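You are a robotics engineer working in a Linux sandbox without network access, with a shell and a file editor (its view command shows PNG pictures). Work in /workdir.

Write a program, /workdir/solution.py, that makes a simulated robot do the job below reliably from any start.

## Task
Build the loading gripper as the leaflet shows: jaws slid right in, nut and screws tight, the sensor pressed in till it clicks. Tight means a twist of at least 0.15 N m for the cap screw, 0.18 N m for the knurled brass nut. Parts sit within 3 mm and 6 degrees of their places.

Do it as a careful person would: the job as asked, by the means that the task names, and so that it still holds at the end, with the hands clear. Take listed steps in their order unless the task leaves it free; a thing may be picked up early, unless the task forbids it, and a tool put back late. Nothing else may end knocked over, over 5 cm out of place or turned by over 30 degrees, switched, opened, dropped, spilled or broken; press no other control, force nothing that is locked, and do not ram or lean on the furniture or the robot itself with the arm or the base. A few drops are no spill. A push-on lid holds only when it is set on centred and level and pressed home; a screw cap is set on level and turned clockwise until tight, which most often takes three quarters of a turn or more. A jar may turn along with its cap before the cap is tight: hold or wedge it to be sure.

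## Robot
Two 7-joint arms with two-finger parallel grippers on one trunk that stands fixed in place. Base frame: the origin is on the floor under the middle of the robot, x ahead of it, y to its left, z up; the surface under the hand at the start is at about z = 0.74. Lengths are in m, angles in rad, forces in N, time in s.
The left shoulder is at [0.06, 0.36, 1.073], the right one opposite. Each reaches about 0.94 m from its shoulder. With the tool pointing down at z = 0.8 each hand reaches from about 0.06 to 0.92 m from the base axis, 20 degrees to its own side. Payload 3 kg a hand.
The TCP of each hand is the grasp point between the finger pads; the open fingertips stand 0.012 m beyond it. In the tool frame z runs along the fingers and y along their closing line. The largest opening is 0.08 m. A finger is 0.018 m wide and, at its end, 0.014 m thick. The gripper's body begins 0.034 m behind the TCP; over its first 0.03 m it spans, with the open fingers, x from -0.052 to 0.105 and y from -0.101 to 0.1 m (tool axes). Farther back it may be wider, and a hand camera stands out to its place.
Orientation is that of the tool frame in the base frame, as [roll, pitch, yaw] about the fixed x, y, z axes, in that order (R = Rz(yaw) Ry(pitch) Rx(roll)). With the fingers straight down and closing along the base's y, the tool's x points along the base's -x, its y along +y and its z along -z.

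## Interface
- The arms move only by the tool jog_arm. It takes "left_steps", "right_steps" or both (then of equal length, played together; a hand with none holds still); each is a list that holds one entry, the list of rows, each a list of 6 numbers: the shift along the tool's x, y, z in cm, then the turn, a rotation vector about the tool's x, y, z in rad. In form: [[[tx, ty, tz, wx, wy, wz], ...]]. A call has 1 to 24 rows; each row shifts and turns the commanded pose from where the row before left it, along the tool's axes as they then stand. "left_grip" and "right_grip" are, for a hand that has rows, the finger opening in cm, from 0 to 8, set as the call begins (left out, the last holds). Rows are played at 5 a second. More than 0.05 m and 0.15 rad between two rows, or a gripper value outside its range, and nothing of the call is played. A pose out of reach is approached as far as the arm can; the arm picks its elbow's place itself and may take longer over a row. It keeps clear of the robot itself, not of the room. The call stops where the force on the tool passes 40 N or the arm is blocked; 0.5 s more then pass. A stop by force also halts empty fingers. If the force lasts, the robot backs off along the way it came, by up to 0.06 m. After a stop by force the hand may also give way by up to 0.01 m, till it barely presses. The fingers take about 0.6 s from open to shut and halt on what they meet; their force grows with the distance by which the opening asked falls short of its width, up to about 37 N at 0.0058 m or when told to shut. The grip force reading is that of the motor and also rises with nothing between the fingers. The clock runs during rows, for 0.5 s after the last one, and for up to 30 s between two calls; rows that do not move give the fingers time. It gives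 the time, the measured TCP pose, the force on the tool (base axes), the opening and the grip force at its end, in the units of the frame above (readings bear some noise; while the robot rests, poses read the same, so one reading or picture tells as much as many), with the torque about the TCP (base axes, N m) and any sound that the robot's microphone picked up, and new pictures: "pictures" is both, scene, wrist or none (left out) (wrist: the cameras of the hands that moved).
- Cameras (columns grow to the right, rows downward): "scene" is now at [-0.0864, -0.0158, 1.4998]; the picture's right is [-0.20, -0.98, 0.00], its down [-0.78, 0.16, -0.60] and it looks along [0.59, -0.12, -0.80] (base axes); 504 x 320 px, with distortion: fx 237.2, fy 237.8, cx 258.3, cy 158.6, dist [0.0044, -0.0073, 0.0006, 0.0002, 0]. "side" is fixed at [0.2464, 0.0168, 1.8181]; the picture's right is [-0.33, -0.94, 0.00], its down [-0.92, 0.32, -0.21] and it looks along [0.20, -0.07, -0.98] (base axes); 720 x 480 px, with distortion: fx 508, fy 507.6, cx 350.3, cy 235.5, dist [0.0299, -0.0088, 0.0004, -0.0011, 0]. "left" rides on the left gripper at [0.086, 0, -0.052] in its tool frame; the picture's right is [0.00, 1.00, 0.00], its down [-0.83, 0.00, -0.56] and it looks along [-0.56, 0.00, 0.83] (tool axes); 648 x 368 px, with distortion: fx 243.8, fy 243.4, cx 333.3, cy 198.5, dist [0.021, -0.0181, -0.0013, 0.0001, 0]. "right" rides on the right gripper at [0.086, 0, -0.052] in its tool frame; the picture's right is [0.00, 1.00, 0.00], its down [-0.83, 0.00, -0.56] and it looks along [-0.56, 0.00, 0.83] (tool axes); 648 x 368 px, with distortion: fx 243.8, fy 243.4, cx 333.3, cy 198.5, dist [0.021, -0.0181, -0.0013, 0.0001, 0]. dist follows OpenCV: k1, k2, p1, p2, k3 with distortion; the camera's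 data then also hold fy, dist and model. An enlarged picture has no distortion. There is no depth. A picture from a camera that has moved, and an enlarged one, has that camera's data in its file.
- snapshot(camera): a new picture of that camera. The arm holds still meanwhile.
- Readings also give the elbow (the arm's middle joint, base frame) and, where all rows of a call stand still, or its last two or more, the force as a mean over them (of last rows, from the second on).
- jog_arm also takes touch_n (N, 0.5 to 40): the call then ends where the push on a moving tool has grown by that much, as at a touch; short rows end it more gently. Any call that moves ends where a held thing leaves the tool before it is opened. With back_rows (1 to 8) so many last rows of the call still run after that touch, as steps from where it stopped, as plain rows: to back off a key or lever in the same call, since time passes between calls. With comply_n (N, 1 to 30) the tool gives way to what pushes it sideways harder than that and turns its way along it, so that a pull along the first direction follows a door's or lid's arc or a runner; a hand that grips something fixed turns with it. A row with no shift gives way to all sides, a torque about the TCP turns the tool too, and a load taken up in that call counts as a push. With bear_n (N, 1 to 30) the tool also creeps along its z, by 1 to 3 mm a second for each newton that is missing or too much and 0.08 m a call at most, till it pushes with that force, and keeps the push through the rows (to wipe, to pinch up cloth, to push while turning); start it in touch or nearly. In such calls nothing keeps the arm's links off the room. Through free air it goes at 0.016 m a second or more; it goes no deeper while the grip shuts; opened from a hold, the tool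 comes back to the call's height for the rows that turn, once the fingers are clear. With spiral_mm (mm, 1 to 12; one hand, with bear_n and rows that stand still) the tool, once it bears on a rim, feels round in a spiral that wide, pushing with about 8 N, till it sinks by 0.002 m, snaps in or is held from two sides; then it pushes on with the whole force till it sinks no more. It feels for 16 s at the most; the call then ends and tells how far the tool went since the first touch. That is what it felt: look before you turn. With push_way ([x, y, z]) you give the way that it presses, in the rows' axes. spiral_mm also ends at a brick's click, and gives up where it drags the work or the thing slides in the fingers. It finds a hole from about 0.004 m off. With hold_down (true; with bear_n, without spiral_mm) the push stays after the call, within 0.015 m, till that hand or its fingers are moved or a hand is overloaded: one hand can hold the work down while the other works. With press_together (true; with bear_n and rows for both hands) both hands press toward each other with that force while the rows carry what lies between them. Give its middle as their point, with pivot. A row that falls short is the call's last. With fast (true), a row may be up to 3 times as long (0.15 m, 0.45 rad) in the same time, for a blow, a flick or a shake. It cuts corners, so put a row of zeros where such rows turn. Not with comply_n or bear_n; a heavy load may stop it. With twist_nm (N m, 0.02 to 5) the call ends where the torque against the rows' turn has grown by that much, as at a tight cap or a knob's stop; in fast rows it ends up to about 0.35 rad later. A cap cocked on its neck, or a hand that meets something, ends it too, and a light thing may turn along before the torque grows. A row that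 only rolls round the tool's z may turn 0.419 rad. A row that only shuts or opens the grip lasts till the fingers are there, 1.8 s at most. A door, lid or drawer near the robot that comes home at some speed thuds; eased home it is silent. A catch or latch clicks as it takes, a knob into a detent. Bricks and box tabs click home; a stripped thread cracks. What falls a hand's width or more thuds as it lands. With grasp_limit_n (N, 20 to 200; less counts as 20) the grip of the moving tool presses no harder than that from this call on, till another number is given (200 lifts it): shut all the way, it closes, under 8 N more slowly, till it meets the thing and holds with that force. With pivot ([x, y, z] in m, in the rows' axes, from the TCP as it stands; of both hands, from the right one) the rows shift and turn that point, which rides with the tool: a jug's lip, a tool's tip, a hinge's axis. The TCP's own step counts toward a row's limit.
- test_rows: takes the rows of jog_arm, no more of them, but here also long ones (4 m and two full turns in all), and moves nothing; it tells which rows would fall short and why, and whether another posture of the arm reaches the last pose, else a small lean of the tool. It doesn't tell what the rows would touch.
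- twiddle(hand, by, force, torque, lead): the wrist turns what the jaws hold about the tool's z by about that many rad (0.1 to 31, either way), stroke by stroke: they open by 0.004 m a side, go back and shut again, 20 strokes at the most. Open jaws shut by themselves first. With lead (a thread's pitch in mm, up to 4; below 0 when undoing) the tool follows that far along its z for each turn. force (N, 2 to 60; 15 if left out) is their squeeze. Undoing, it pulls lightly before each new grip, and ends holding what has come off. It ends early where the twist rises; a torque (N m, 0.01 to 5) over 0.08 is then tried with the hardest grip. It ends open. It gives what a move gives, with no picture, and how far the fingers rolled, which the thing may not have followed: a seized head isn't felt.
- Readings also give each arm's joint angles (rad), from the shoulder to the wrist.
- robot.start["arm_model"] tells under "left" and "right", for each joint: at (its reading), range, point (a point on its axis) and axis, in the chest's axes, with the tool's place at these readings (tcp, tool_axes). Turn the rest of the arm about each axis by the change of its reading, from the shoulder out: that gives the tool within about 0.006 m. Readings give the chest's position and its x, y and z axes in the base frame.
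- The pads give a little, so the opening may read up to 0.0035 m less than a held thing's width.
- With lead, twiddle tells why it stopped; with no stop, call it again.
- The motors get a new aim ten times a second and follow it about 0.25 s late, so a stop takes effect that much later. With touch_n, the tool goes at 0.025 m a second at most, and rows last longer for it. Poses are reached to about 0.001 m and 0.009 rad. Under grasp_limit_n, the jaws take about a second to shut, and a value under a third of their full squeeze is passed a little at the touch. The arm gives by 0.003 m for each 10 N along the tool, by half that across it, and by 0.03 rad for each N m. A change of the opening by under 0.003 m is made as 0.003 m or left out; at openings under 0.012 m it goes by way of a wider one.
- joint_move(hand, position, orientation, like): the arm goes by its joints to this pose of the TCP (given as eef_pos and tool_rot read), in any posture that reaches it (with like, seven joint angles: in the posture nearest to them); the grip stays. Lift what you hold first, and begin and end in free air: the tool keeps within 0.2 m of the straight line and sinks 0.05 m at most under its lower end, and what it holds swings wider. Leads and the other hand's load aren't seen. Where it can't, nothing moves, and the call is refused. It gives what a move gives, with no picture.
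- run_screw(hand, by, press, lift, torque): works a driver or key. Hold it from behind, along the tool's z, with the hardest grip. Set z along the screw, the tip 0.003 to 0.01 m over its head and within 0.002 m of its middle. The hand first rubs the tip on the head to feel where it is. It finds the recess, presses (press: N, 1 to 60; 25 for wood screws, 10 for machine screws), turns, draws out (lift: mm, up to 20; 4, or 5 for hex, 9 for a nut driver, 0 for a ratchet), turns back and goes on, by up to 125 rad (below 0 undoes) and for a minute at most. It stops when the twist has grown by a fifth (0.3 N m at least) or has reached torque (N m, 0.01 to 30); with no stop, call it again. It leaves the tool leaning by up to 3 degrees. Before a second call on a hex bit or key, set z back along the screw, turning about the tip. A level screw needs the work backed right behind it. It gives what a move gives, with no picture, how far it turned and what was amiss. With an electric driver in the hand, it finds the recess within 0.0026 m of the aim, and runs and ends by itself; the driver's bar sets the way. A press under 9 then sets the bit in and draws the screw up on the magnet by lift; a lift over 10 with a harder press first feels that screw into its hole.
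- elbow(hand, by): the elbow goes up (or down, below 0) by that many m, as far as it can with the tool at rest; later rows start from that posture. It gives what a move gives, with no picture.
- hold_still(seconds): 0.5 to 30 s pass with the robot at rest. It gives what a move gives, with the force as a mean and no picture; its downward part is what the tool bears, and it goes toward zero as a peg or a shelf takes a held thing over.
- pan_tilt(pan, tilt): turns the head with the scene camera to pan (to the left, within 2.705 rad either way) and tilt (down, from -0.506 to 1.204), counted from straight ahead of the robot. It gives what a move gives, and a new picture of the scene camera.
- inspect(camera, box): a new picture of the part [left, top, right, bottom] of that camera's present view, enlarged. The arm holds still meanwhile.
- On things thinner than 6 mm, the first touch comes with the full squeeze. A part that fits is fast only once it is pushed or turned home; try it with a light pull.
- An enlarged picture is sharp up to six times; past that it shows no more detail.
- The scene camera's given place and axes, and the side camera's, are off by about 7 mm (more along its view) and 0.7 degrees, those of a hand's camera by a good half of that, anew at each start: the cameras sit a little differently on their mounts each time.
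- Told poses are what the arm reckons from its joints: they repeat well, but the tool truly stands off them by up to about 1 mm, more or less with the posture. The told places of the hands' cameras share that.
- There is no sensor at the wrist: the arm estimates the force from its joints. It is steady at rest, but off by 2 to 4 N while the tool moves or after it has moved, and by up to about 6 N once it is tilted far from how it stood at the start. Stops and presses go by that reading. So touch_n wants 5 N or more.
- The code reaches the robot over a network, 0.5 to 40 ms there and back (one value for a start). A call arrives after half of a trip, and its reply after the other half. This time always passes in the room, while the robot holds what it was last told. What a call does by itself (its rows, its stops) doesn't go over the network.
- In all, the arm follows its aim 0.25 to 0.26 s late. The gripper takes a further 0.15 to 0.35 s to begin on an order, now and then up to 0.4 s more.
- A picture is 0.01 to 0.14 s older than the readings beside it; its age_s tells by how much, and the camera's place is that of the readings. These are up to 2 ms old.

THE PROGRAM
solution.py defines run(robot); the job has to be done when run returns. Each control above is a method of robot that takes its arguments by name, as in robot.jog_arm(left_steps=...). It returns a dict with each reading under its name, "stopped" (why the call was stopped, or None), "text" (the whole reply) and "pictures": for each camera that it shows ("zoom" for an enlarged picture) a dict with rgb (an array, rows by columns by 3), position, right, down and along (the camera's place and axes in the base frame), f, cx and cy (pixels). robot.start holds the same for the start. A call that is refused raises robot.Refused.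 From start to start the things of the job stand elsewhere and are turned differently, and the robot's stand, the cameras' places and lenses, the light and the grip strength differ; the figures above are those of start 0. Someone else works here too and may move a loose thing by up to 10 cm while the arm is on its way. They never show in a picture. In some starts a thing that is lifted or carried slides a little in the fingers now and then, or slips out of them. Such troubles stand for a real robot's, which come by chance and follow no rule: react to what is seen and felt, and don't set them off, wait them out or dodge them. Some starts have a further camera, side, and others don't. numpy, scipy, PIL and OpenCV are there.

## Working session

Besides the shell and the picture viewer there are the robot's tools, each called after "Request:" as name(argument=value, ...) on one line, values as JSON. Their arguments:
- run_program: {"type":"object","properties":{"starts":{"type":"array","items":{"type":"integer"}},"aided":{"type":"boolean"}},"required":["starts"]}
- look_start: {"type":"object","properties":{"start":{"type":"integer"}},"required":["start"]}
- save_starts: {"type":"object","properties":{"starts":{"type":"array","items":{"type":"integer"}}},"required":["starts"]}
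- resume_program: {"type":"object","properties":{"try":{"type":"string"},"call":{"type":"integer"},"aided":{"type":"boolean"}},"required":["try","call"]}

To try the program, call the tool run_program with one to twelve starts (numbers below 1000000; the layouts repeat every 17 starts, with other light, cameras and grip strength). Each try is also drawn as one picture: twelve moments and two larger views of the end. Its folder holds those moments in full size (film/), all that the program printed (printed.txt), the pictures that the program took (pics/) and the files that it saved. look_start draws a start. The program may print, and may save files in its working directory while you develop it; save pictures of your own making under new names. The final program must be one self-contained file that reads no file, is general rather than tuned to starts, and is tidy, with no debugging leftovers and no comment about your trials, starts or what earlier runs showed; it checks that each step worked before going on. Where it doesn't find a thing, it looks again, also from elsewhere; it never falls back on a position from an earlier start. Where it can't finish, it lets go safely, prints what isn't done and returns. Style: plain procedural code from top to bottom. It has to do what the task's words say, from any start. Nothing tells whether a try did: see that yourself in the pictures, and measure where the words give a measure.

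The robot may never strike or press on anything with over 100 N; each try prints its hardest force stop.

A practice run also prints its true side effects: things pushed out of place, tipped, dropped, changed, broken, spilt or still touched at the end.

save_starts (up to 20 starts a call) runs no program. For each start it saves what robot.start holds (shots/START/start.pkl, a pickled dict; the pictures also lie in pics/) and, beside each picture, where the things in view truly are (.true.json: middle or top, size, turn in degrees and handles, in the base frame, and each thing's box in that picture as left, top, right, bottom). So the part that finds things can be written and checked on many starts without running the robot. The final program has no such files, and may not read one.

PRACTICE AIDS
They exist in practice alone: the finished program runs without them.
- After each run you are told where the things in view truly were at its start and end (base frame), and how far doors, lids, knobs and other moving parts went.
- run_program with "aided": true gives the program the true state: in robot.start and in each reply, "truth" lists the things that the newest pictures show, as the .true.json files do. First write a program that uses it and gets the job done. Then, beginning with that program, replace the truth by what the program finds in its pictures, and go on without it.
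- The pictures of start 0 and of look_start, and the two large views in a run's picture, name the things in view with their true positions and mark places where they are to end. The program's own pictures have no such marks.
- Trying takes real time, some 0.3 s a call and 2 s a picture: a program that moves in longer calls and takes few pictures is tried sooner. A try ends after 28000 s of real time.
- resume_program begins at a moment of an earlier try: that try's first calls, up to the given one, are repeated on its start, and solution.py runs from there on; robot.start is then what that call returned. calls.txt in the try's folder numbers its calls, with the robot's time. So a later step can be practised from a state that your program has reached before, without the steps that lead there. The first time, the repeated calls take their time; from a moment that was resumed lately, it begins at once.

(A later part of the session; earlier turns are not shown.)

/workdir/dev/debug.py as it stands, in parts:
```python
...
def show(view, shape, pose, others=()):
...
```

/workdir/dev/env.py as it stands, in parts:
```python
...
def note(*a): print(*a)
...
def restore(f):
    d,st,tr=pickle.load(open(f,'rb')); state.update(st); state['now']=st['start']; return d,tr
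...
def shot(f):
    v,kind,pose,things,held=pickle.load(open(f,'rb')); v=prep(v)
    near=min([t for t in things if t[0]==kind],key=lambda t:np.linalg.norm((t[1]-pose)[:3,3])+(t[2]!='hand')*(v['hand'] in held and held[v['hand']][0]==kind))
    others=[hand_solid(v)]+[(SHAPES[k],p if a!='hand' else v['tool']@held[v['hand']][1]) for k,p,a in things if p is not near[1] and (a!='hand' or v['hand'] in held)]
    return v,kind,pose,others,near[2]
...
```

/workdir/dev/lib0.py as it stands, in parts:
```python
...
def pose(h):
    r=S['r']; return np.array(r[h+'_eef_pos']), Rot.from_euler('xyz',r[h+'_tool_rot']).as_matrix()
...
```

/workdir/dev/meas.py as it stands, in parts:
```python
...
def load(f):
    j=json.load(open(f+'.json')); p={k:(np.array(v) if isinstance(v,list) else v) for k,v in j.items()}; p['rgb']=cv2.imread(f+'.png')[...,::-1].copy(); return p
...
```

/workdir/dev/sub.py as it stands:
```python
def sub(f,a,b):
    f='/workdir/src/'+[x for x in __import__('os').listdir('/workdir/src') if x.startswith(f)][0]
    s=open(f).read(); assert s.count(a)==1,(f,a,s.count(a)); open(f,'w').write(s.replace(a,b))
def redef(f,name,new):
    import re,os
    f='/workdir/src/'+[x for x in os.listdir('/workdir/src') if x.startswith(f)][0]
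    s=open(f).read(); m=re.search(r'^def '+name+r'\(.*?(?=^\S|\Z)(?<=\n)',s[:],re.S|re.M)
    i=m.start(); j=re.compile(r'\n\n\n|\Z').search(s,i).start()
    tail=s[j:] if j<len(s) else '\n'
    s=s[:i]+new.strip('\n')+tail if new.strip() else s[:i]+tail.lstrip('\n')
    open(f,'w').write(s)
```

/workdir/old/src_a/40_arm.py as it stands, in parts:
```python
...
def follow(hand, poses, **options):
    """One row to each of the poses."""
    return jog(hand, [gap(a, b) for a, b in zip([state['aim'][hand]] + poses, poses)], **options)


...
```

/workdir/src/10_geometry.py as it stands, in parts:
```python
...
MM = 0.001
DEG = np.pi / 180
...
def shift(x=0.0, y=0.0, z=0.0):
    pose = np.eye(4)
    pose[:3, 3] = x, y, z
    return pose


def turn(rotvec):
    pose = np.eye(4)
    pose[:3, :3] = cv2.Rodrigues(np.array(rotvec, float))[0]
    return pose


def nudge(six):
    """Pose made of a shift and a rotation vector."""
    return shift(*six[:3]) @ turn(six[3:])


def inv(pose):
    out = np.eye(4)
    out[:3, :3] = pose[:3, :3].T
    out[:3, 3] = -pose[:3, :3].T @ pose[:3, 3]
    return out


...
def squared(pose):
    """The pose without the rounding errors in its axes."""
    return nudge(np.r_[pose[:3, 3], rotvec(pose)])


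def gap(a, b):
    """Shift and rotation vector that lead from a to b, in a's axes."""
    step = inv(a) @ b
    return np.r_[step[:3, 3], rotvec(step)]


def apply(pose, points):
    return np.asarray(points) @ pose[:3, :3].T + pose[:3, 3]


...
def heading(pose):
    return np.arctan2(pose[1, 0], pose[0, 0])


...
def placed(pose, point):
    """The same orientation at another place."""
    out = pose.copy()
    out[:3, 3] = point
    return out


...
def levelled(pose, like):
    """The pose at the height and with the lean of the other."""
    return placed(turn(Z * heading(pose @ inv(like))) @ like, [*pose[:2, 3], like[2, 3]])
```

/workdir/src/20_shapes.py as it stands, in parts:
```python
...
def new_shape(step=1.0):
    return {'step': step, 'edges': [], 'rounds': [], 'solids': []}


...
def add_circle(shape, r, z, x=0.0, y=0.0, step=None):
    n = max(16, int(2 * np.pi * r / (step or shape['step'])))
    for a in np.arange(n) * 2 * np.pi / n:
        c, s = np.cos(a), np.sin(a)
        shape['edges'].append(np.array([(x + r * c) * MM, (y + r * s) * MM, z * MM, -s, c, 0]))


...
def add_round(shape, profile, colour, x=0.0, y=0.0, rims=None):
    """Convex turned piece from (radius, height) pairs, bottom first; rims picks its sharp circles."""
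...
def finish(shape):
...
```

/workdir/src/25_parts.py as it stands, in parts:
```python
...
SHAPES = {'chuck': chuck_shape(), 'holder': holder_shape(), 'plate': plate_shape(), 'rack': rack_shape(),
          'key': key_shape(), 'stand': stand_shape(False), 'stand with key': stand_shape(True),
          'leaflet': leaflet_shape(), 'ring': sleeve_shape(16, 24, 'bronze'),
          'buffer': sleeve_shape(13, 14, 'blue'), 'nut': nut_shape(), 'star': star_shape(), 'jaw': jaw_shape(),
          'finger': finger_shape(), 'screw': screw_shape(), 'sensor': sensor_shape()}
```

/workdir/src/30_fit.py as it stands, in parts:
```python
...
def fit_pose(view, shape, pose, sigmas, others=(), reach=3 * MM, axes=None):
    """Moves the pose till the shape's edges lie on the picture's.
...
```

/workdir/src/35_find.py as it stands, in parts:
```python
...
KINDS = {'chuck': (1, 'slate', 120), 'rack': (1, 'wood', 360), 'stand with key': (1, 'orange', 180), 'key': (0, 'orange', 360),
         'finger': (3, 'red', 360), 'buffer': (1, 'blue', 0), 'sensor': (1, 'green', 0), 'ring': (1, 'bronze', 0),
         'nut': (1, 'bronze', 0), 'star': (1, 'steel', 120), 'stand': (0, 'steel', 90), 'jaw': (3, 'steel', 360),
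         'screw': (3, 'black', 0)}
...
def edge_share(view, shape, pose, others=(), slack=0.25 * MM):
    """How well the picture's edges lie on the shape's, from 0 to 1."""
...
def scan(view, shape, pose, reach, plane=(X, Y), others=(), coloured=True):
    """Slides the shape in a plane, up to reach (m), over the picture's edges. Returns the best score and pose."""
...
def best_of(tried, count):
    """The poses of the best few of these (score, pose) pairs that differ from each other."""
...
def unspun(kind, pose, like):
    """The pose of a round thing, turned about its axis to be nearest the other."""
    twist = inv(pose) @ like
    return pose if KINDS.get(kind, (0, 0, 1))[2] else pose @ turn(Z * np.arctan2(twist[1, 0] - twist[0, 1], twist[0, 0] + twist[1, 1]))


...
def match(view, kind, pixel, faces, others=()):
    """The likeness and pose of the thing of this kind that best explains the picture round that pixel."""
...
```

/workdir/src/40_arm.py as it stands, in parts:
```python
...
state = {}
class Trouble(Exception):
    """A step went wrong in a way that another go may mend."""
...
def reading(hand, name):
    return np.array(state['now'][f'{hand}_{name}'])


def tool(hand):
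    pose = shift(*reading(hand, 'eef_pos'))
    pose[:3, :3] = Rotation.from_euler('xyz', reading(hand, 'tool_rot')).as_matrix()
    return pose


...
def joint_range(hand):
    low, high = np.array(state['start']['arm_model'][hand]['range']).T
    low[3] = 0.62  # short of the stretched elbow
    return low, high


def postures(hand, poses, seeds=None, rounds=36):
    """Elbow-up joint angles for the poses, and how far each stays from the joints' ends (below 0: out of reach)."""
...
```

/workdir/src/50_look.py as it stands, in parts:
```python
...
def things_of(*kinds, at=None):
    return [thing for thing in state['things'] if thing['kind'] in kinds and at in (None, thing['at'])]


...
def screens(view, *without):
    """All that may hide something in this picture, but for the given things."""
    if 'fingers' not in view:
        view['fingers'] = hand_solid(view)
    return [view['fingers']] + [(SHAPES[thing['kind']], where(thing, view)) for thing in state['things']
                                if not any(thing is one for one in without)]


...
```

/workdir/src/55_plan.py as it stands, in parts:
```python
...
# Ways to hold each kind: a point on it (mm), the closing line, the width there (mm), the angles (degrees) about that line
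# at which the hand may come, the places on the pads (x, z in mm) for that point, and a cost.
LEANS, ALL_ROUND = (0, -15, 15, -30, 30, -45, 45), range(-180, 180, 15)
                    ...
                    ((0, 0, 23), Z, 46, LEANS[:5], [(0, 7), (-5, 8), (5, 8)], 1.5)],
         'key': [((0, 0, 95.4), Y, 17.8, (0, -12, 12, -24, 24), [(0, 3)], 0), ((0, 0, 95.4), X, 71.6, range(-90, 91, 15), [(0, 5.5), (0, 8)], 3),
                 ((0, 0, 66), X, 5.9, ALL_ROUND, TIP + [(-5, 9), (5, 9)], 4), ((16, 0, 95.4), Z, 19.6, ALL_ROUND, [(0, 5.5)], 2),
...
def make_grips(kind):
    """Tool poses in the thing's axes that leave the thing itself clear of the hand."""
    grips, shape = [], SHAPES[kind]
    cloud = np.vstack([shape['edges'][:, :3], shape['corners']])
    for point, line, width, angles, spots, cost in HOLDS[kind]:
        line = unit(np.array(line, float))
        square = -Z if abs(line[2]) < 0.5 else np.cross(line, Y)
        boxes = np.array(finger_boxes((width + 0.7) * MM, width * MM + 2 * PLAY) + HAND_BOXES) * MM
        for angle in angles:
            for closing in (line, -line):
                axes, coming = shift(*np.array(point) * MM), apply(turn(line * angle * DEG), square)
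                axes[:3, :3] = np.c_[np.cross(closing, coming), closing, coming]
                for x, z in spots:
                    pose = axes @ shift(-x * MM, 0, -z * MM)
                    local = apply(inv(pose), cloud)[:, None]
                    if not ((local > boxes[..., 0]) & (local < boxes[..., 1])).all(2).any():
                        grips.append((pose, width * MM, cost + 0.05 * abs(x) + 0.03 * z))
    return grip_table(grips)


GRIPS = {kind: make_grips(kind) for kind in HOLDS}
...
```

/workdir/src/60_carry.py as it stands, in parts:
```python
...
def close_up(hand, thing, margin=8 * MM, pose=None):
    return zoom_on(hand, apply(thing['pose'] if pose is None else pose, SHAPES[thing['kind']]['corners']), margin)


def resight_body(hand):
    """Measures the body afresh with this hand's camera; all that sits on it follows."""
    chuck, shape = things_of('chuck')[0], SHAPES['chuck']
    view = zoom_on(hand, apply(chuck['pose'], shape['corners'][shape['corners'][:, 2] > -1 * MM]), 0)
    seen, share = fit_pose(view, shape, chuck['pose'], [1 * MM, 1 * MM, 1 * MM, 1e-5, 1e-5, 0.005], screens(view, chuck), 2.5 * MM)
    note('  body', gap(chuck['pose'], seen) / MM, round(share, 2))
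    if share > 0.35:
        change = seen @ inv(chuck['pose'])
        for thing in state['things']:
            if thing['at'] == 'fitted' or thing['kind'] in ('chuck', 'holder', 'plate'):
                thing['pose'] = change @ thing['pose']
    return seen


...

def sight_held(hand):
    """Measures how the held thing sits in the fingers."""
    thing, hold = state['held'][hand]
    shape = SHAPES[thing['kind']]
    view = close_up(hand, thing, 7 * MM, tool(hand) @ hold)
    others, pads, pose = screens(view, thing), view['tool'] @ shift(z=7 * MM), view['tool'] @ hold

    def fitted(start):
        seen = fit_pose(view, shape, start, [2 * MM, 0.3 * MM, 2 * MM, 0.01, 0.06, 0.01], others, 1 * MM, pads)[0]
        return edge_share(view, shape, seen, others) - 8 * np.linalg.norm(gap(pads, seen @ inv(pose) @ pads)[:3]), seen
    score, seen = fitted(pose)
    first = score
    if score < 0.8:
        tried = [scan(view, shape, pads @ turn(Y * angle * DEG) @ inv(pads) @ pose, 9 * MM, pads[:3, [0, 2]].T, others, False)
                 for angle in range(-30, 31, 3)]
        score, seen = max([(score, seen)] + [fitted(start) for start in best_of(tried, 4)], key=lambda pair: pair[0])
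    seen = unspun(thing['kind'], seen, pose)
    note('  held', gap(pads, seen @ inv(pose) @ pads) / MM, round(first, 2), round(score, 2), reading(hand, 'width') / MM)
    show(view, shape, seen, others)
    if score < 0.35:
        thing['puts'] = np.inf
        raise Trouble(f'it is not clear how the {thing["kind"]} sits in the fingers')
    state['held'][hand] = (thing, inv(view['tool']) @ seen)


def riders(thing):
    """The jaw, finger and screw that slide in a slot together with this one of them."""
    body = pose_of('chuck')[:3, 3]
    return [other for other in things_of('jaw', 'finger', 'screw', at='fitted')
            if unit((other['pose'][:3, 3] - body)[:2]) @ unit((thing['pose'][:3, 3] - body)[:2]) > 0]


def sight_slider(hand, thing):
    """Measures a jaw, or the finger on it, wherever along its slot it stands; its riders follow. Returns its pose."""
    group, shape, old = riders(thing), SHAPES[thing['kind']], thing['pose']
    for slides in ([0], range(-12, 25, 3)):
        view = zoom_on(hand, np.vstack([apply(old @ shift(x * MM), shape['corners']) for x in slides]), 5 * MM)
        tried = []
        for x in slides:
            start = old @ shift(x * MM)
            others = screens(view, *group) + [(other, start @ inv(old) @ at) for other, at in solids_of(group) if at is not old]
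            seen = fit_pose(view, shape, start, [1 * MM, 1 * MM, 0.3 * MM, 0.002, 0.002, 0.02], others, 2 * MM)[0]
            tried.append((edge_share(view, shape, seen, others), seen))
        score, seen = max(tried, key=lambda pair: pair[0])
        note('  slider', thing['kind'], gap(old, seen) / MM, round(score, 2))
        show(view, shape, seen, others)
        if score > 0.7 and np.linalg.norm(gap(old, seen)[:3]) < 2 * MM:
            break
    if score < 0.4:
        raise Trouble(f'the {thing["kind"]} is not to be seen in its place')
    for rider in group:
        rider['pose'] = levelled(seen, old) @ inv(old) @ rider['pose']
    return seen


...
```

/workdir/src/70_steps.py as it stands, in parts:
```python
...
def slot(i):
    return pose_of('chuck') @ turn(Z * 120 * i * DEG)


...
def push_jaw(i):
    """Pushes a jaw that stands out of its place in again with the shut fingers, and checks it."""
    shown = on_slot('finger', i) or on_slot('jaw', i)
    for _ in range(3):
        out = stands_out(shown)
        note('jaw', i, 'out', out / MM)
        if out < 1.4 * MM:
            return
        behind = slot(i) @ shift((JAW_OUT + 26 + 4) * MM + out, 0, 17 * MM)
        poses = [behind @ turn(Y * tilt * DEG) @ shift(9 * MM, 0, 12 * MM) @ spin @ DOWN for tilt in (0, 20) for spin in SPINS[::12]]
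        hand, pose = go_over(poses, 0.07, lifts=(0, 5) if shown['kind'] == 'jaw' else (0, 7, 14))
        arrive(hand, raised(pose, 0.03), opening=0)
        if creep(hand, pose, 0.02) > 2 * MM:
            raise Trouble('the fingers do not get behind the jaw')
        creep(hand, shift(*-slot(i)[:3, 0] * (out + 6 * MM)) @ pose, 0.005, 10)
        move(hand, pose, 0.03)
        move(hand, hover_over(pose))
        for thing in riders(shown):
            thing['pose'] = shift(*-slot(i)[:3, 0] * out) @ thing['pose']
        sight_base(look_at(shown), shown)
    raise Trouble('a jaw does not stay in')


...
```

View /workdir/v/a.png

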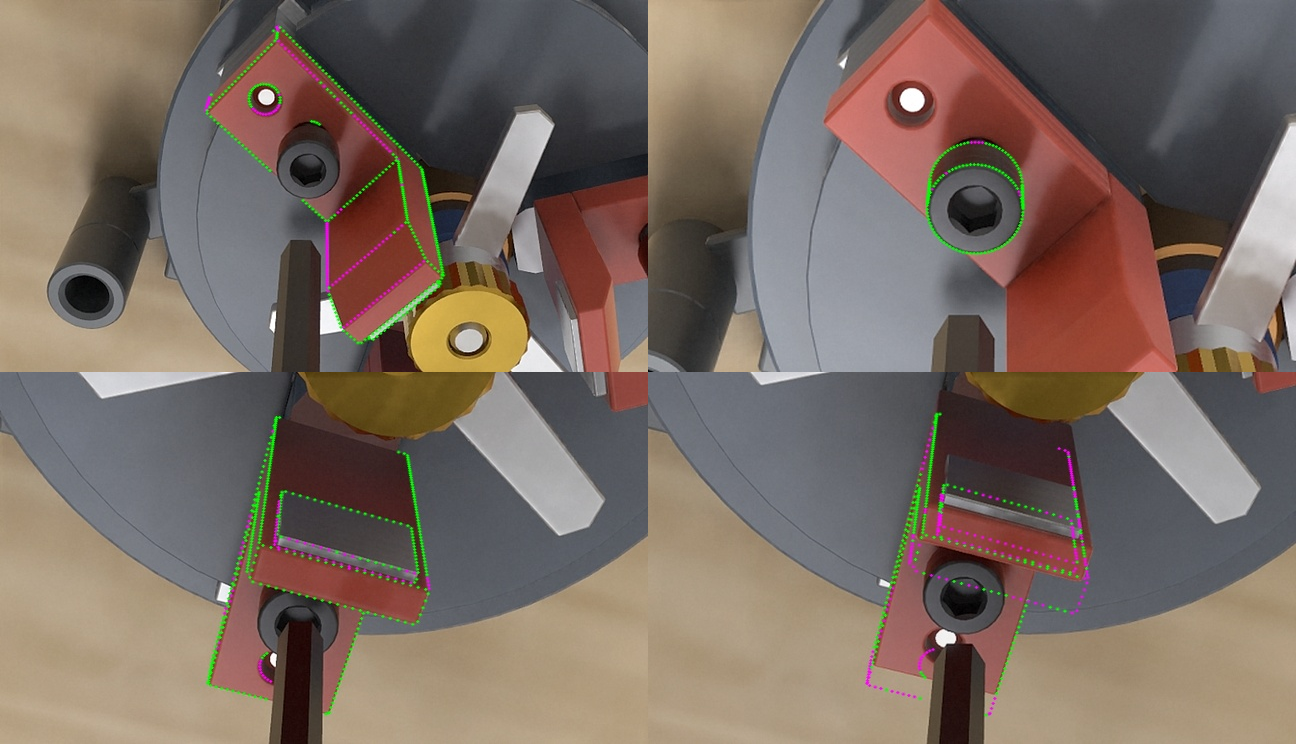

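```bash
cd /workdir && grep -n -B14 "TROUBLE the jaw sticks" runs/037_start5/log.txt | cut -c1-180 | head -44; grep -n -B3 -A3 "REFUSED" runs/037_start5/log.txt | cut -c1-230|head -30; grep -B3 -A3 "no clear way" runs/037_start7/log.txt | cut -c1-200; grep -B9 "missed the screw" runs/037_start3/log.txt | cut -c1-200
```

```text
62-[172 c113]   sight jaw [ 0.093 -0.09   0.023 -1.705  0.523 -0.567] 0.88
63-[173 c114]   arrive 0 [ 0.306  0.436 -0.143 -0.053  3.647  1.592]
64-[174 c115]   creep [-0.156  0.224  0.139 -0.055  1.647  1.595] [ 0.5 -1.4  1.7] 
65-[175 c116]   creep [-0.015  0.202  0.238 -0.053  3.647  1.592] [ 0.  -0.5  2.5] 
66-[176 c117]   grip 17.8 32.7 [-0.1 -0.5  2.5]
67-[180 c120]   held [-0.375  0.063 -0.093 -3.049  4.225  0.528] 0.86 0.86 17.8
68-[185 c124]   body [-0.126  0.284 -0.28  -0.     0.     5.495] 0.89
69-[185 c125]   held [ 0.105 -0.05  -0.069  5.79  -0.007  1.221] 0.88 0.88 17.8
70-[188 c126]   arrive 0 [-0.716 -2.183 -0.926  2.034  1.491  1.562]
71-[189 c127]   arrive 1 [-0.114 -1.486  0.172  3.025 -8.52   3.512]
72-[190 c128]   creep [-0.23   1.119  1.281 -3.973 -6.497 -3.455] [-3.9 -0.2 -0.1] 
73-[192 c129]   creep [-10.121   1.887   0.85    2.034  -8.462  -8.669] [-2.3 -0.4 -0.5] stopped in row 6 (left hand): the force on the tool changed 
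74-[194 c130]   creep [-10.126   1.234   0.799   3.022  -3.485  -3.463] [-2.1 -0.1  0.6] stopped in row 7 (left hand): the force on the tool changed 
75-[195 c131]   creep [ 0.174  0.715  0.779 -5.128  3.492  5.558] [-1.8  0.7 -0.4] 
76:[195 c131] TROUBLE the jaw sticks in its slot
77-[198 c132]   creep [-0.598 -0.006  0.205  0.     2.    -0.003] [ 0.2 -0.2 -1.9] 
78-[199 c133] jaw 0 out -0.2996664622649525
79-[200 c135]   held [  -0.046    0.006    3.51     0.819 -201.083   -1.353] 0.35 0.85 17.8
80-[200 c135] onward jaw left to fitted 1.46
81-[203 c138]   body [ 0.072 -0.117  0.252 -0.     0.    -2.674] 0.9
82-[203 c139]   held [-0.028  0.006  0.015 -0.276 -0.796 -0.067] 0.84 0.84 17.8
83-[206 c140]   arrive 0 [ 0.132 -0.056 -0.08   2.209 -0.601 -3.268]
84-[207 c141]   creep [ 0.389 -0.253 -0.335  2.209 -0.601 -3.268] [-0.4  1.   1.9] 
85-[209 c142]   creep [-8.652  0.193 -2.517  7.22  -7.593 -3.318] [-0.7  0.1 -1.1] stopped in row 8 (left hand): the force on the tool changed 
86-[211 c143]   creep [-8.146  0.643 -2.539 -2.42   1.384 -0.139] [-1.2 -0.8 -1.2] stopped in row 7 (left hand): the force on the tool changed 
87-[212 c144]   creep [-0.254 -1.257  0.86  -2.42   3.384 -0.133] [ 1.1 -0.7 -1.2] 
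88:[212 c144] TROUBLE the jaw sticks in its slot
291-[782 c462]   fitted finger [-0.913 -0.062 -1.34  -2.154 -1.598 18.302] 0.75
292-[782 c462] CHECKPOINT finger0
293-[782 c462] plan finger right to fitted 1.27 [0.388 0.343 0.765] tilts [0, 0] grip [-21.5   0.   40. ]
294:[786 c463] REFUSED [-0.333 -0.745 -0.017  2.717 -0.009  1.173 -0.34 ] [ 1.113  0.944  0.     0.977  0.001  1.22  -1.894] [ 0.36  -0.47   1.079] [0.405 0.341 0.93 ]
295:[788 c464] REFUSED [ 0.29   0.101  0.098  1.847 -0.017  1.194 -1.108] [ 1.113  0.944  0.     0.977  0.001  1.22  -1.894] [ 0.607 -0.141  1.108] [0.405 0.341 0.93 ]
296:[789 c465] REFUSED [ 0.672  0.527  0.087  1.407 -0.026  1.211 -1.494] [ 1.113  0.944  0.     0.977  0.001  1.22  -1.894] [0.579 0.118 1.039] [0.405 0.341 0.93 ]
297-[789 c465] TROUBLE the robot refused joint_move: it found no way there; nothing moved
298-[789 c465] plan finger right to fitted 1.03 [0.388 0.343 0.765] tilts [0, 0] grip [-21.5   0.   40. ]
299:[789 c465] REFUSED [ 0.672  0.527  0.087  1.407 -0.026  1.211 -1.494] [1.113 0.945 0.    0.976 0.001 1.22  1.247] [0.579 0.118 1.039] [0.405 0.341 0.93 ]
300:[792 c466] REFUSED [ 0.909  0.733  0.019  1.196  0.005  1.211 -0.127] [1.113 0.945 0.    0.976 0.001 1.22  1.247] [0.51  0.239 0.988] [0.405 0.341 0.93 ]
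301:[794 c467] REFUSED [ 1.026  0.84  -0.017  1.087  0.028  1.213  0.55 ] [1.113 0.945 0.    0.976 0.001 1.22  1.247] [0.463 0.293 0.96 ] [0.405 0.341 0.93 ]
302-[794 c467] TROUBLE the robot refused joint_move: it found no way there; nothing moved
303-[794 c467] plan finger left to fitted 1.59 [0.388 0.343 0.765] tilts [15, 15] grip [-22.535   0.     39.864]
304-[801 c472]   sight finger [-0.552 -0.703 -1.264  0.243  1.167 -0.376] 0.82
[995 c611] CHECKPOINT tight0
[995 c612]   held [ 0.521  0.027  0.023 -2.351 -4.153 -7.352] 0.92 0.92 17.7
[995 c612] onward key right to screw 0.14
[995 c612] TROUBLE the right hand has no clear way there
[999 c613]   creep [-0.101 -0.2    0.099  0.     0.     0.   ] [-0.3  0.7 -1.2] 
[1002 c616]   held [-0.011  0.018 -0.008 -0.008 -0.037  1.526] 0.92 0.92 17.7
[1002 c616] onward key right to screw 0.14
[776 c484] CHECKPOINT screw1
[776 c484] clearing screw right 1.37 1.37 [ 0.709 -0.098  0.746] 0.024 20 228
[783 c489]   sight screw [ 0.609  1.204  0.639 26.488  1.654 -4.386] 0.76
[785 c490]   arrive 0 [-0.242  0.051  0.211 -3.497  1.213 -0.059]
[786 c492]   sight screw [-0.397  0.267 -0.395 -1.998  0.44   0.325] 0.91
[786 c493]   arrive 0 [-0.636  0.132  0.224 -4.242  1.552 -0.179]
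[788 c494]   creep [-0.1    0.266  0.288 -4.242  0.552 -0.176] [-0.6  0.1  1.6] 
[789 c495]   creep [ 0.177  0.009  0.72  -4.242  1.552 -0.179] [-0.4  0.3  1.9] 
[790 c496]   grip 0.0 30.4 [-0.7 -0.8  3.7]
[790 c496] TROUBLE the fingers missed the screw
[793 c497] clearing screw right 1.31 1.31 [ 0.709 -0.097  0.745] 0.024 20 242
[801 c502]   sight screw [ 0.214 -3.782  1.814  4.048 -0.438 -0.662] 0.37
[803 c503]   arrive 0 [ 0.014  0.405 -0.316 -1.395  0.41   0.25 ]
[804 c505]   sight screw [ 0.041 -0.803  0.864 29.244  0.308 -4.809] 0.36
[805 c506]   arrive 0 [ 0.273  0.443  0.419 -2.13   2.168  1.722]
[806 c507]   creep [-0.083  0.442 -0.179 -2.132  0.168  1.723] [0.6 0.8 0.7] 
[808 c508]   creep [ 0.368 -0.152 -0.227 -2.13   2.168  1.722] [ 0.8 -0.9  1.4] 
[809 c509]   grip 0.0 28.4 [-1.3 -0.1  7.7]
[809 c509] TROUBLE the fingers missed the screw
```

```bash
cd /workdir && sed -n '55,61p;88,125p' runs/037_start5/log.txt | cut -c1-190; python3 - <<'EOF'
exec(open('/workdir/dev/env.py').read())
restore('runs/037_start5/jaw0.pkl')
for n in (125,139):
    v=pickle.load(open(f'runs/037_start5/s{n:04d}.pkl','rb'))[0]; print(v['hand'],v['tool'],postures(v['hand'],v['tool'][None]))
print(joint_range('left'))
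EOF
grep -h "arrive" runs/037_start*/log.txt | awk '{print $4}' | sort | uniq -c
```

```text
[163 c105]   body [-0.077  0.26   0.296 -0.     0.    -0.287] 0.9
[163 c106]   fitted jaw [-0.299  0.113  0.043 -2.654 -1.097 -2.137] 0.88
[163 c106] CHECKPOINT jaw0
[163 c106] jaw 0 out -0.29966646226445987
[163 c106] plan jaw left to fitted 0.56 [0.484 0.366 0.757] tilts [0, 0] grip [ 0.  0. 28.]
[169 c110]   sight jaw [-1.333  0.062 -0.205  3.225  4.208 -4.865] 0.87
[171 c111]   arrive 0 [-0.138  0.52   0.181  1.649  2.171  1.027]
[212 c144] TROUBLE the jaw sticks in its slot
[215 c145]   creep [ 0.566  0.402 -0.805  0.     0.     0.   ] [-2.2 -0.5 -0.9] 
[216 c146] jaw 0 out -0.2996664622658754
[217 c148]   held [  0.352   0.005   0.161  -4.043 -78.436  -1.842] 0.61 0.84 17.8
[221 c149] put down jaw [0.4   0.18  0.755] [ 0.122  0.229 -0.966] [-0.014 -0.001  1.   ]
[226 c150]   creep [-4.61   0.149 15.826  0.95   1.8   -2.033] [-0.5  0.7  0.2] stopped in row 22 (left hand): the force on the tool changed
[227 c151]   creep [-4.741  0.108 15.792  0.95   1.8   -2.033] [-0.1  0.7 -0.2] stopped in row 3 (left hand): the force on the tool changed 
[235 c157] found jaw [0.401 0.183 0.757] 62 0.93
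[235 c158] closer jaw [ 0.66  -0.109 -0.326  1.745 -6.973  0.946] 0.82
[235 c158] plan jaw right to fitted 0.67 [0.401 0.183 0.756] tilts [0, 0] grip [ 0.  0. 28.]
[244 c163]   sight jaw [-0.506 -0.459  0.111 -4.801 -1.084 -5.263] 0.85
[246 c164]   arrive 0 [ 0.034  0.017  0.133 -1.203 -2.28   1.502]
[247 c166]   sight jaw [ 0.101  0.007 -0.037  0.481  4.773 -0.605] 0.84
[248 c167]   arrive 0 [-0.43  -0.208  0.173 -1.688  2.493  2.103]
[249 c168]   creep [-0.031 -0.309  0.046 -1.688  2.493  2.103] [-0.2 -1.   2.2] 
[251 c169]   creep [-0.028 -0.307  0.546 -1.688  2.493  2.103] [-0.3 -1.6  2.5] 
[252 c170]   grip 17.8 33.1 [-0.6 -1.2  2.4]
[256 c173]   held [-0.137  0.222  0.074  4.083  3.559  0.961] 0.84 0.84 17.8
[258 c174] DROP joint_move [444.5  94.  921.5] -66 lean 0.6 F [ 0.4 -1.1  1.9] T [ 0.07 -0.1   0.03] w 0.0 25.5 ['stopped (right hand): the held thing left the tool; the commanded pose is no
[258 c174] TROUBLE the jaw slipped out of the right hand
[265 c178] found jaw [0.394 0.164 0.757] 113 0.84
[265 c179] closer jaw [-0.628 -0.685  0.295 -7.969  3.731 -3.312] 0.86
[265 c179] jaw 0 out -0.2996664622658754
[265 c179] plan jaw right to fitted 0.63 [0.395 0.164 0.757] tilts [0, 0] grip [ 0.  0. 28.]
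[278 c185]   sight jaw [-0.257 -0.425 -0.294 -1.828 -4.846 -3.899] 0.88
[280 c186]   arrive 0 [ 0.025 -0.208  0.211 -3.778 -1.313  3.657]
[281 c188]   sight jaw [ 0.06   0.06  -0.086  2.032 -0.047  0.749] 0.86
[282 c189]   arrive 0 [-0.297 -0.102  0.197  1.197  2.625  2.885]
[283 c190]   creep [-0.064 -0.655 -0.369  3.197  2.622  2.888] [ 0.3 -1.9  2.1] 
[284 c191]   creep [-0.07  -0.113  0.63   1.197  2.625  2.885] [ 0.5 -0.8  2.4] 
[286 c192]   grip 17.8 33.2 [ 0.6 -1.5  2.6]
[290 c195]   held [ 0.098  0.198 -0.35   2.102  3.651  2.645] 0.85 0.85 17.8
[291 c196] DROP joint_move [406.8 146.7 929.8] -61 lean 0.5 F [ 0.1 -0.3 -0.1] T [ 0.08 -0.05  0.05] w 0.0 25.5 ['heard: thud', 'stopped (right hand): the held thing left the tool; the comma
[291 c196] TROUBLE the jaw slipped out of the right hand
[297 c200] found jaw [0.403 0.151 0.757] 119 0.93
[297 c201] closer jaw [ 0.083 -0.453  0.034  0.715  0.124 -1.371] 0.86
[297 c201] jaw 0 out -0.2996664622658754
[297 c201] plan jaw right to fitted 0.64 [0.404 0.151 0.757] tilts [0, 0] grip [ 0.  0. 28.]
left [[-1.     0.002 -0.004  0.468]
 [ 0.002  1.     0.002 -0.019]
 [ 0.004  0.002 -1.     0.905]
 [ 0.     0.     0.     1.   ]] (array([[0.749, 0.265, 0.   , 2.188, 0.002, 0.692, 0.746]]), array([0.849]))
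left [[-0.982 -0.005 -0.191  0.469]
 [-0.005  1.     0.001 -0.02 ]
 [ 0.191  0.002 -0.982  0.908]
 [ 0.     0.     0.     1.   ]] (array([[0.704, 0.32 , 0.014, 2.064, 0.154, 0.909, 0.619]]), array([0.973]))
(array([-2.862, -1.728, -2.862,  0.62 , -2.862, -0.576, -3.648]), array([2.862, 1.728, 2.862, 3.037, 2.862, 3.124, 2.077]))
    558 0
     48 1
      2 2
```

```bash
cd /workdir && python3 - <<'EOF'
import glob,re,pickle,numpy as np
for f in sorted(glob.glob('runs/0[23]*_start*/log.txt')):
    L=open(f).read().splitlines()
    for i,l in enumerate(L):
        if 'DROP' in l:
            g=[x for x in L[:i] if '  grip ' in x][-1:]; p=[x for x in L[:i] if '] plan' in x or 'clearing' in x][-1:]
            nxt=[x for x in L[i:] if 'found' in x][:1]
            try: st=pickle.load(open(glob.glob(f.replace('log.txt','finding*.pkl'))[0],'rb'))[1]; c=[t for t in st['things'] if t['kind']=='chuck'][0]['pose'][:2,3]
            except Exception as e: c=None
            print(f[5:17],l[:58],'| grip',g[0].split(']')[0] if g else '', '|',re.sub(r'\s+',' ',p[0].split('] ',1)[1])[:58] if p else '','| body',np.round(c,2) if c is not None else '','|',re.sub(r'\s+',' ',nxt[0].split('] ',1)[1])[:36] if nxt else 'NONE')
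EOF
```

```text
032_start0/l [762 c463] DROP joint_move [ 623.1 -113.6  994.2] 145 lean | grip [758 c459 | plan key right to screw 0.15 [ 0.652 -0.343 0.799] tilts [ | body  | found key [ 0.648 -0.141 0.746] -52 
035_start3/l [573 c342] DROP joint_move [675.5 204.  946.2] -174 lean 0 | grip [568 c338 | plan finger left to fitted 0.57 [0.715 0.38 0.765] tilts [ | body [0.61 0.08] | found finger [0.705 0.149 0.751] -14
037_start3/l [620 c367] DROP jog_arm [491.  222.1 847.8] 66 lean 0.6 F  | grip [618 c366 | plan finger left to fitted 0.48 [0.484 0.206 0.765] tilts  | body [0.61 0.08] | found finger [0.487 0.212 0.765] -11
037_start3/l [1342 c885] DROP joint_move [ 708.8 -102.8  931.2] -83 lea | grip [1104 c729 | plan key right to screw 1.54 [ 0.734 -0.178 0.798] tilts [ | body [0.61 0.08] | found key [ 0.751 -0.084 0.746] -179
037_start5/l [258 c174] DROP joint_move [444.5  94.  921.5] -66 lean 0. | grip [252 c170 | plan jaw right to fitted 0.67 [0.401 0.183 0.756] tilts [0 | body [ 0.51 -0.02] | found jaw [0.394 0.164 0.757] 113 0.
037_start5/l [291 c196] DROP joint_move [406.8 146.7 929.8] -61 lean 0. | grip [286 c192 | plan jaw right to fitted 0.63 [0.395 0.164 0.757] tilts [0 | body [ 0.51 -0.02] | found jaw [0.403 0.151 0.757] 119 0.
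037_start5/l [744 c428] DROP jog_arm [616.8 125.6 881. ] -161 lean 0.4  | grip [742 c427 | plan finger left to fitted 0.56 [0.6 0.119 0.765] tilts [0 | body [ 0.51 -0.02] | found finger [0.617 0.172 0.751] 170
037_start5/l [955 c581] DROP jog_arm [ 392.1 -389.3  819.1] -29 lean 42 | grip [954 c580 | plan screw left to fitted 2.64 [ 0.402 -0.396 0.746] tilts | body [ 0.51 -0.02] | found screw [ 0.402 -0.396 0.746] 15
037_start5/l [1100 c684] DROP jog_arm [ 615.  -138.3  892.7] 172 lean 1 | grip [1097 c683 | clearing screw right 1.11 1.11 [ 0.613 -0.138 0.746] 0.028 | body [ 0.51 -0.02] | found screw [ 0.631 -0.148 0.746] -1
037_start6/l [107 c60] DROP jog_arm [486.2 -92.1 886. ] 80 lean 15.0 F  | grip [105 c59 | plan ring left to fitted 2.81 [ 0.487 -0.09 0.752] tilts [ | body [0.56 0.03] | found ring [ 0.505 -0.093 0.756] -10
```

```bash
cd /workdir && cp -r src old/src_037 && python3 - <<'EOF'
exec(open('dev/sub.py').read())
# 1 rounding errors
sub('60','''def resight_body(hand):''','''def follow(things, old, new):
    """Moves things along with something whose pose has changed."""
    for thing in things:
        thing['pose'] = squared(new @ inv(old) @ thing['pose'])


def resight_body(hand):''')
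sub('60','''        change = seen @ inv(chuck['pose'])
        for thing in state['things']:
            if thing['at'] == 'fitted' or thing['kind'] in ('chuck', 'holder', 'plate'):
                thing['pose'] = change @ thing['pose']
''','''        follow(things_of('chuck', 'holder', 'plate') + things_of(*KINDS, at='fitted'), chuck['pose'], seen)
''')
sub('60','''    for rider in group:
        rider['pose'] = levelled(seen, old) @ inv(old) @ rider['pose']
''','''    follow(group, old, levelled(seen, old))
''')
sub('70','''        for thing in riders(shown):
            thing['pose'] = shift(*-slot(i)[:3, 0] * out) @ thing['pose']
''','''        follow(riders(shown), slot(i), slot(i) @ shift(-out))
''')
sub('10','''    return placed(turn(Z * heading(pose @ inv(like))) @ like, [*pose[:2, 3], like[2, 3]])''','''    return squared(placed(turn(Z * heading(pose @ inv(like))) @ like, [*pose[:2, 3], like[2, 3]]))''')
# 2 held
redef('60','sight_held','''def sight_held(hand):
    """Measures how the held thing sits in the fingers."""
    thing, hold = state['held'][hand]
    shape = SHAPES[thing['kind']]
    view = close_up(hand, thing, 7 * MM, tool(hand) @ hold)
    score, seen = fit_held(view, shape, view['tool'] @ hold, screens(view, thing))
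    seen = unspun(thing['kind'], seen, view['tool'] @ hold)
    note('  held', gap(view['tool'] @ shift(z=7 * MM), seen @ inv(hold) @ shift(z=7 * MM)) / MM, round(score, 2), reading(hand, 'width') / MM)
    show(view, shape, seen, screens(view, thing))
    if score < 0.35:
        thing['puts'] = np.inf
        raise Trouble(f'it is not clear how the {thing["kind"]} sits in the fingers')
    state['held'][hand] = (thing, inv(view['tool']) @ seen)
''')
sub('60','''def sight_held(hand):''','''def fit_held(view, shape, pose, others):
    """The score and pose of a thing that may have slid and turned between the pads; the least change is the likeliest."""
    pads, best = view['tool'] @ shift(z=7 * MM), (-np.inf, pose)

    def rated(start):
        seen = fit_pose(view, shape, start, [2 * MM, 0.3 * MM, 2 * MM, 0.01, 0.06, 0.01], others, 1 * MM, pads)[0]
        slide = gap(pads, seen @ inv(pose) @ pads)
        return edge_share(view, shape, seen, others) - 8 * np.linalg.norm(slide[:3]) - 0.3 * np.linalg.norm(slide[3:]), seen
    best = rated(pose)
    for angles, reach in (([0], 4 * MM), (range(-30, 31, 3), 9 * MM)):
        if best[0] < 0.8 or len(angles) == 1:
            tried = [scan(view, shape, pads @ turn(Y * angle * DEG) @ inv(pads) @ pose, reach, pads[:3, [0, 2]].T, others, False) for angle in angles]
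            best = max([best] + [rated(start) for start in best_of(tried, 4)], key=lambda pair: pair[0])
    return best


def sight_held(hand):''')
sub('60','''    pads, best = view['tool'] @ shift(z=7 * MM), (-np.inf, pose)
''','''    pads = view['tool'] @ shift(z=7 * MM)
''')
EOF
cat > dev/t14.py <<'EOF'
exec(open('/workdir/dev/env.py').read())
import re
n=0
for d in sorted(glob.glob('runs/037_start*')):
    restore(d+'/the_ring.pkl')
    for l in open(d+'/log.txt'):
        m=re.match(r'\[\d+ c(\d+)\]   held \[(.*)\] (\S+) (\S+)',l)
        if not m: continue
        ch=np.array(m[2].split(),float); v,kind,pose,others,at=shot(f'{d}/s{int(m[1]):04d}.pkl')
        if sys.argv[1:] and kind not in sys.argv[1:]: continue
        pads=v['tool']@shift(z=7*MM); old=inv(pads@nudge(ch*MM)@inv(pads))@pose
        t=time.time(); s,seen=fit_held(v,SHAPES[kind],old,others); seen=unspun(kind,seen,old); new=gap(pads,seen@inv(old)@pads)/MM; n+=1
        if np.abs(new-ch)[:3].max()>0.5 or np.abs(new-ch)[3:].max()>15 or s<0.7: print(d[5:],m[1],kind,ch.round(1),m[3],m[4],'->',new.round(1),round(s,2),round(time.time()-t,1))
print(n)
EOF
timeout 560 python3 dev/t14.py
```

```text
037_start1 290 finger [-0.8  0.   0.2  3.3 45.1 -3.2] 0.69 0.7 -> [-0.8  0.   0.2  3.3 45.1 -3.2] 0.69 0.2
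037_start1 375 screw [  -4.     0.2    2.4   -2.8 -133.4    2.1] 0.7 0.7 -> [  0.7  -0.2  -0.5   1.1 -38.4  -0.9] 0.68 0.3
037_start3 416 screw [-0.6 -0.1  0.3  1.  10.5  3.7] 0.9 0.9 -> [-0.2 -0.1 -0.  -1.9 29.7 -6.9] 0.94 0.1
037_start3 1029 key [  2.9   0.    4.4   1.1 -44.6  -2.8] 0.71 0.93 -> [ 2.8  0.   4.5  3.7 -6.2  0. ] 0.91 0.1
037_start5 633 screw [ -1.    0.3   0.4   0.1 -47.5   0.4] 0.94 0.94 -> [  0.1   0.2  -0.6  -2.9  21.  -10.7] 0.94 0.1
037_start6 254 star [-0.6 -0.   1.  -1.1 -7.3  5.9] 0.47 0.47 -> [-0.6 -0.   1.  -1.  -6.2  5.4] 0.47 0.3
037_start6 475 screw [ -0.5  -0.    0.3   0.7 -12.    1.7] 0.96 0.96 -> [ 0.7  0.  -0.6  0.  43.1  0.2] 0.97 0.1
037_start7 467 screw [ 0.6  0.  -0.6 -0.8 41.  -1.3] 0.96 0.96 -> [-0.3 -0.   0.  -1.2 42.8 -2.1] 0.96 0.1
037_start8 421 screw [ 0.2  0.1 -1.  -0.8 94.3 -1.9] 0.81 0.81 -> [ 0.3  0.1 -2.   0.4 36.3  0.9] 0.96 0.1
037_start8 422 screw [-0.2  0.1 -0.1  1.9 37.6  3.5] 0.85 0.85 -> [-2.8  0.1  1.5  1.2 40.8  2. ] 0.91 0.1
037_start8 592 key [-1.  -0.   0.5  5.5  3.5  2.2] 0.81 0.81 -> [-0.2 -0.  -0.7  3.4 -2.  -1.3] 0.87 0.1
265
```

```bash
cd /workdir && cat > dev/t15.py <<'EOF'
exec(open('/workdir/dev/env.py').read())
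import re
cases=[]
for d in sorted(glob.glob('runs/03[57]_start*')):
    if not os.path.exists(d+'/the_ring.pkl'): continue
    restore(d+'/the_ring.pkl'); prev=''
    for l in open(d+'/log.txt'):
        m=re.match(r'\[\d+ c(\d+)\]   held \[(.*)\] (\S+) (\S+)',l)
        if m and ' grip ' in prev:
            ch=np.array(m[2].split(),float); v,kind,pose,others,at=shot(f'{d}/s{int(m[1]):04d}.pkl')
            if kind=='screw':
                pads=v['tool']@shift(z=7*MM); old=inv(pads@nudge(ch*MM)@inv(pads))@pose; cases.append((d[5:],m[1],v,old,others,pads))
        prev=l
def make(ch,sock,under):
    shape = new_shape(0.5)
    add_round(shape, [(2.7, 0), (3.9, 1.3), (3.9, 17)], 'black', rims=[0])
    add_round(shape, ([(6.5-under,17),(6.5,17+under)] if under else [(6.5, 17)])+([(6.5, 25-ch),(6.5-ch,25)] if ch else [(6.5,25)]), 'black',rims=None if not under else list(range(1,4)))
    if sock: add_circle(shape,sock,25)
    return finish(shape)
print([int(np.degrees(np.arccos(-(inv(c[2]['tool'])@c[3])[2,2]))*np.sign((inv(c[2]['tool'])@c[3])[0,2])) for c in cases])
for args in ((0,0,0),(0.4,0,0),(0.4,3.9,0),(0.6,3.9,0),(0.5,3.7,0),(0.5,3.9,0.4),(0,3.9,0)):
    S=make(*args); R=[]
    for d,n,v,old,others,pads in cases:
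        s,seen=fit_held(v,S,old,others); seen=unspun('screw',seen,old); R.append(np.r_[gap(pads,seen@inv(old)@pads)/MM,s,np.linalg.norm(gap(old,seen)[:2])/MM])
    R=np.array(R); print(args,'score',R[:,6].mean().round(3),'rot',R[:,4].round().astype(int),'tip',np.median(R[:,7]).round(2),R[:,7].mean().round(2))
EOF
timeout 560 python3 dev/t15.py
```

```text
[-30, -29, -80, -80, -37, -59, 75, -59, 0, 67, -89, -37, -37, 60, -37, 74, 59, -59, -44, 75, 59, 75, -67, 67, -60, -74, 60, -60, 0, 67, 59, -60]
(0, 0, 0) score 0.868 rot [ 10   7   0  -3 -28  -3  38 -29   1  37   3   0 -38  32 -12  30   9 -18 -24  21  19  30 -11  -5 -21   5  43  -6   1  36  10  -9] tip 0.37 0.47
(0.4, 0, 0) score 0.829 rot [ -7   7  -1  -3 -27 -21  31 -32  -8  30 -22   1 -35  30 -11  29  48 -25 -27  17  19  67 -18  27 -24 -28  39 -21  -9  31  11 -20] tip 0.52 0.59
(0.4, 3.9, 0) score 0.808 rot [ -9   8  -1  -3 -27 -21  31 -32  -6  23 -22   1 -35  33 -11  20  52 -25 -27  11  19  66 -18  25 -24 -28  39 -21  -6  27  11 -20] tip 0.59 0.6
(0.6, 3.9, 0) score 0.751 rot [-12   7   0  -3 -27 -27  24 -37 -19  31 -25   0 -35  33  -9  43  39 -33 -28  34  23  65 -26  27 -30 -34  41 -36 -18  30   8 -29] tip 0.6 0.68
(0.5, 3.7, 0) score 0.822 rot [-11   6  -1  -3 -28 -26  28 -35 -13  30 -23   1 -34  36  -9  34  42 -28 -27  27  24  66 -21  27 -27 -31  45 -25 -14  28  12 -24] tip 0.55 0.64
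(0.5, 3.9, 0.4) score 0.73 rot [  -9    9   -1   -4 -129  -59   26 -171  -28   21  -11  -81 -120   38  -94   25   42 -172  -17   18   24   53  -13   17 -162  -20   44  -70  -37   22    9  -18] tip 0.69 0.85
(0, 3.9, 0) score 0.851 rot [ 11   7   0  -3 -28  -3 -25 -29  26  -7   3   0 -38  33 -12 -29  10 -18 -24 -27  20  24 -11  -9 -21   5  43  -6   2  -7  11  -9] tip 0.32 0.44
```

```bash
cd /workdir && python3 - <<'EOF'
exec(open('dev/sub.py').read())
# key grips keep the shaft in the camera's view
sub('55','''         'key': [((0, 0, 95.4), Y, 17.8, (0, -12, 12, -24, 24), [(0, 3)], 0), ((0, 0, 95.4), X, 71.6, range(-90, 91, 15), [(0, 5.5), (0, 8)], 3),''',
'''         'key': [((0, 0, 95.4), Y, 17.8, (0, -12, -24), [(0, 3)], 0), ((0, 0, 95.4), X, 71.6, (0, 15, 30, 75, 90), [(0, 5.5), (0, 8)], 3),''')
sub('55','''apply(turn(line * angle * DEG), square)''','''apply(turn(closing * angle * DEG), square)''')
sub('55','''# at which the hand may come, the places''','''# at which the hand may come (above 0: camera uppermost), the places''')
EOF
python3 - <<'EOF'
exec(open('/workdir/dev/env.py').read())
G=GRIPS['key']
for P,w in list(zip(G['pose'],G['width']))[:28:2]: print(w, 'x up', P[2,0].round(2), 'z', P[2,2].round(2))
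print({k:len(GRIPS[k]['pose']) for k in GRIPS})
EOF
```

```text
0.0178 x up 0.0 z -1.0
0.0178 x up -0.21 z -0.98
0.0178 x up -0.41 z -0.91
0.0716 x up 0.0 z -1.0
0.0716 x up 0.0 z -1.0
0.0716 x up 0.26 z -0.97
0.0716 x up 0.26 z -0.97
0.0716 x up 0.5 z -0.87
0.0716 x up 0.5 z -0.87
0.0716 x up 0.97 z -0.26
0.0716 x up 0.97 z -0.26
0.0716 x up 1.0 z -0.0
0.0716 x up 1.0 z -0.0
0.005900000000000001 x up -0.5 z 0.87
{'ring': 64, 'buffer': 72, 'nut': 54, 'star': 106, 'jaw': 230, 'finger': 274, 'screw': 510, 'sensor': 232, 'key': 218}
```

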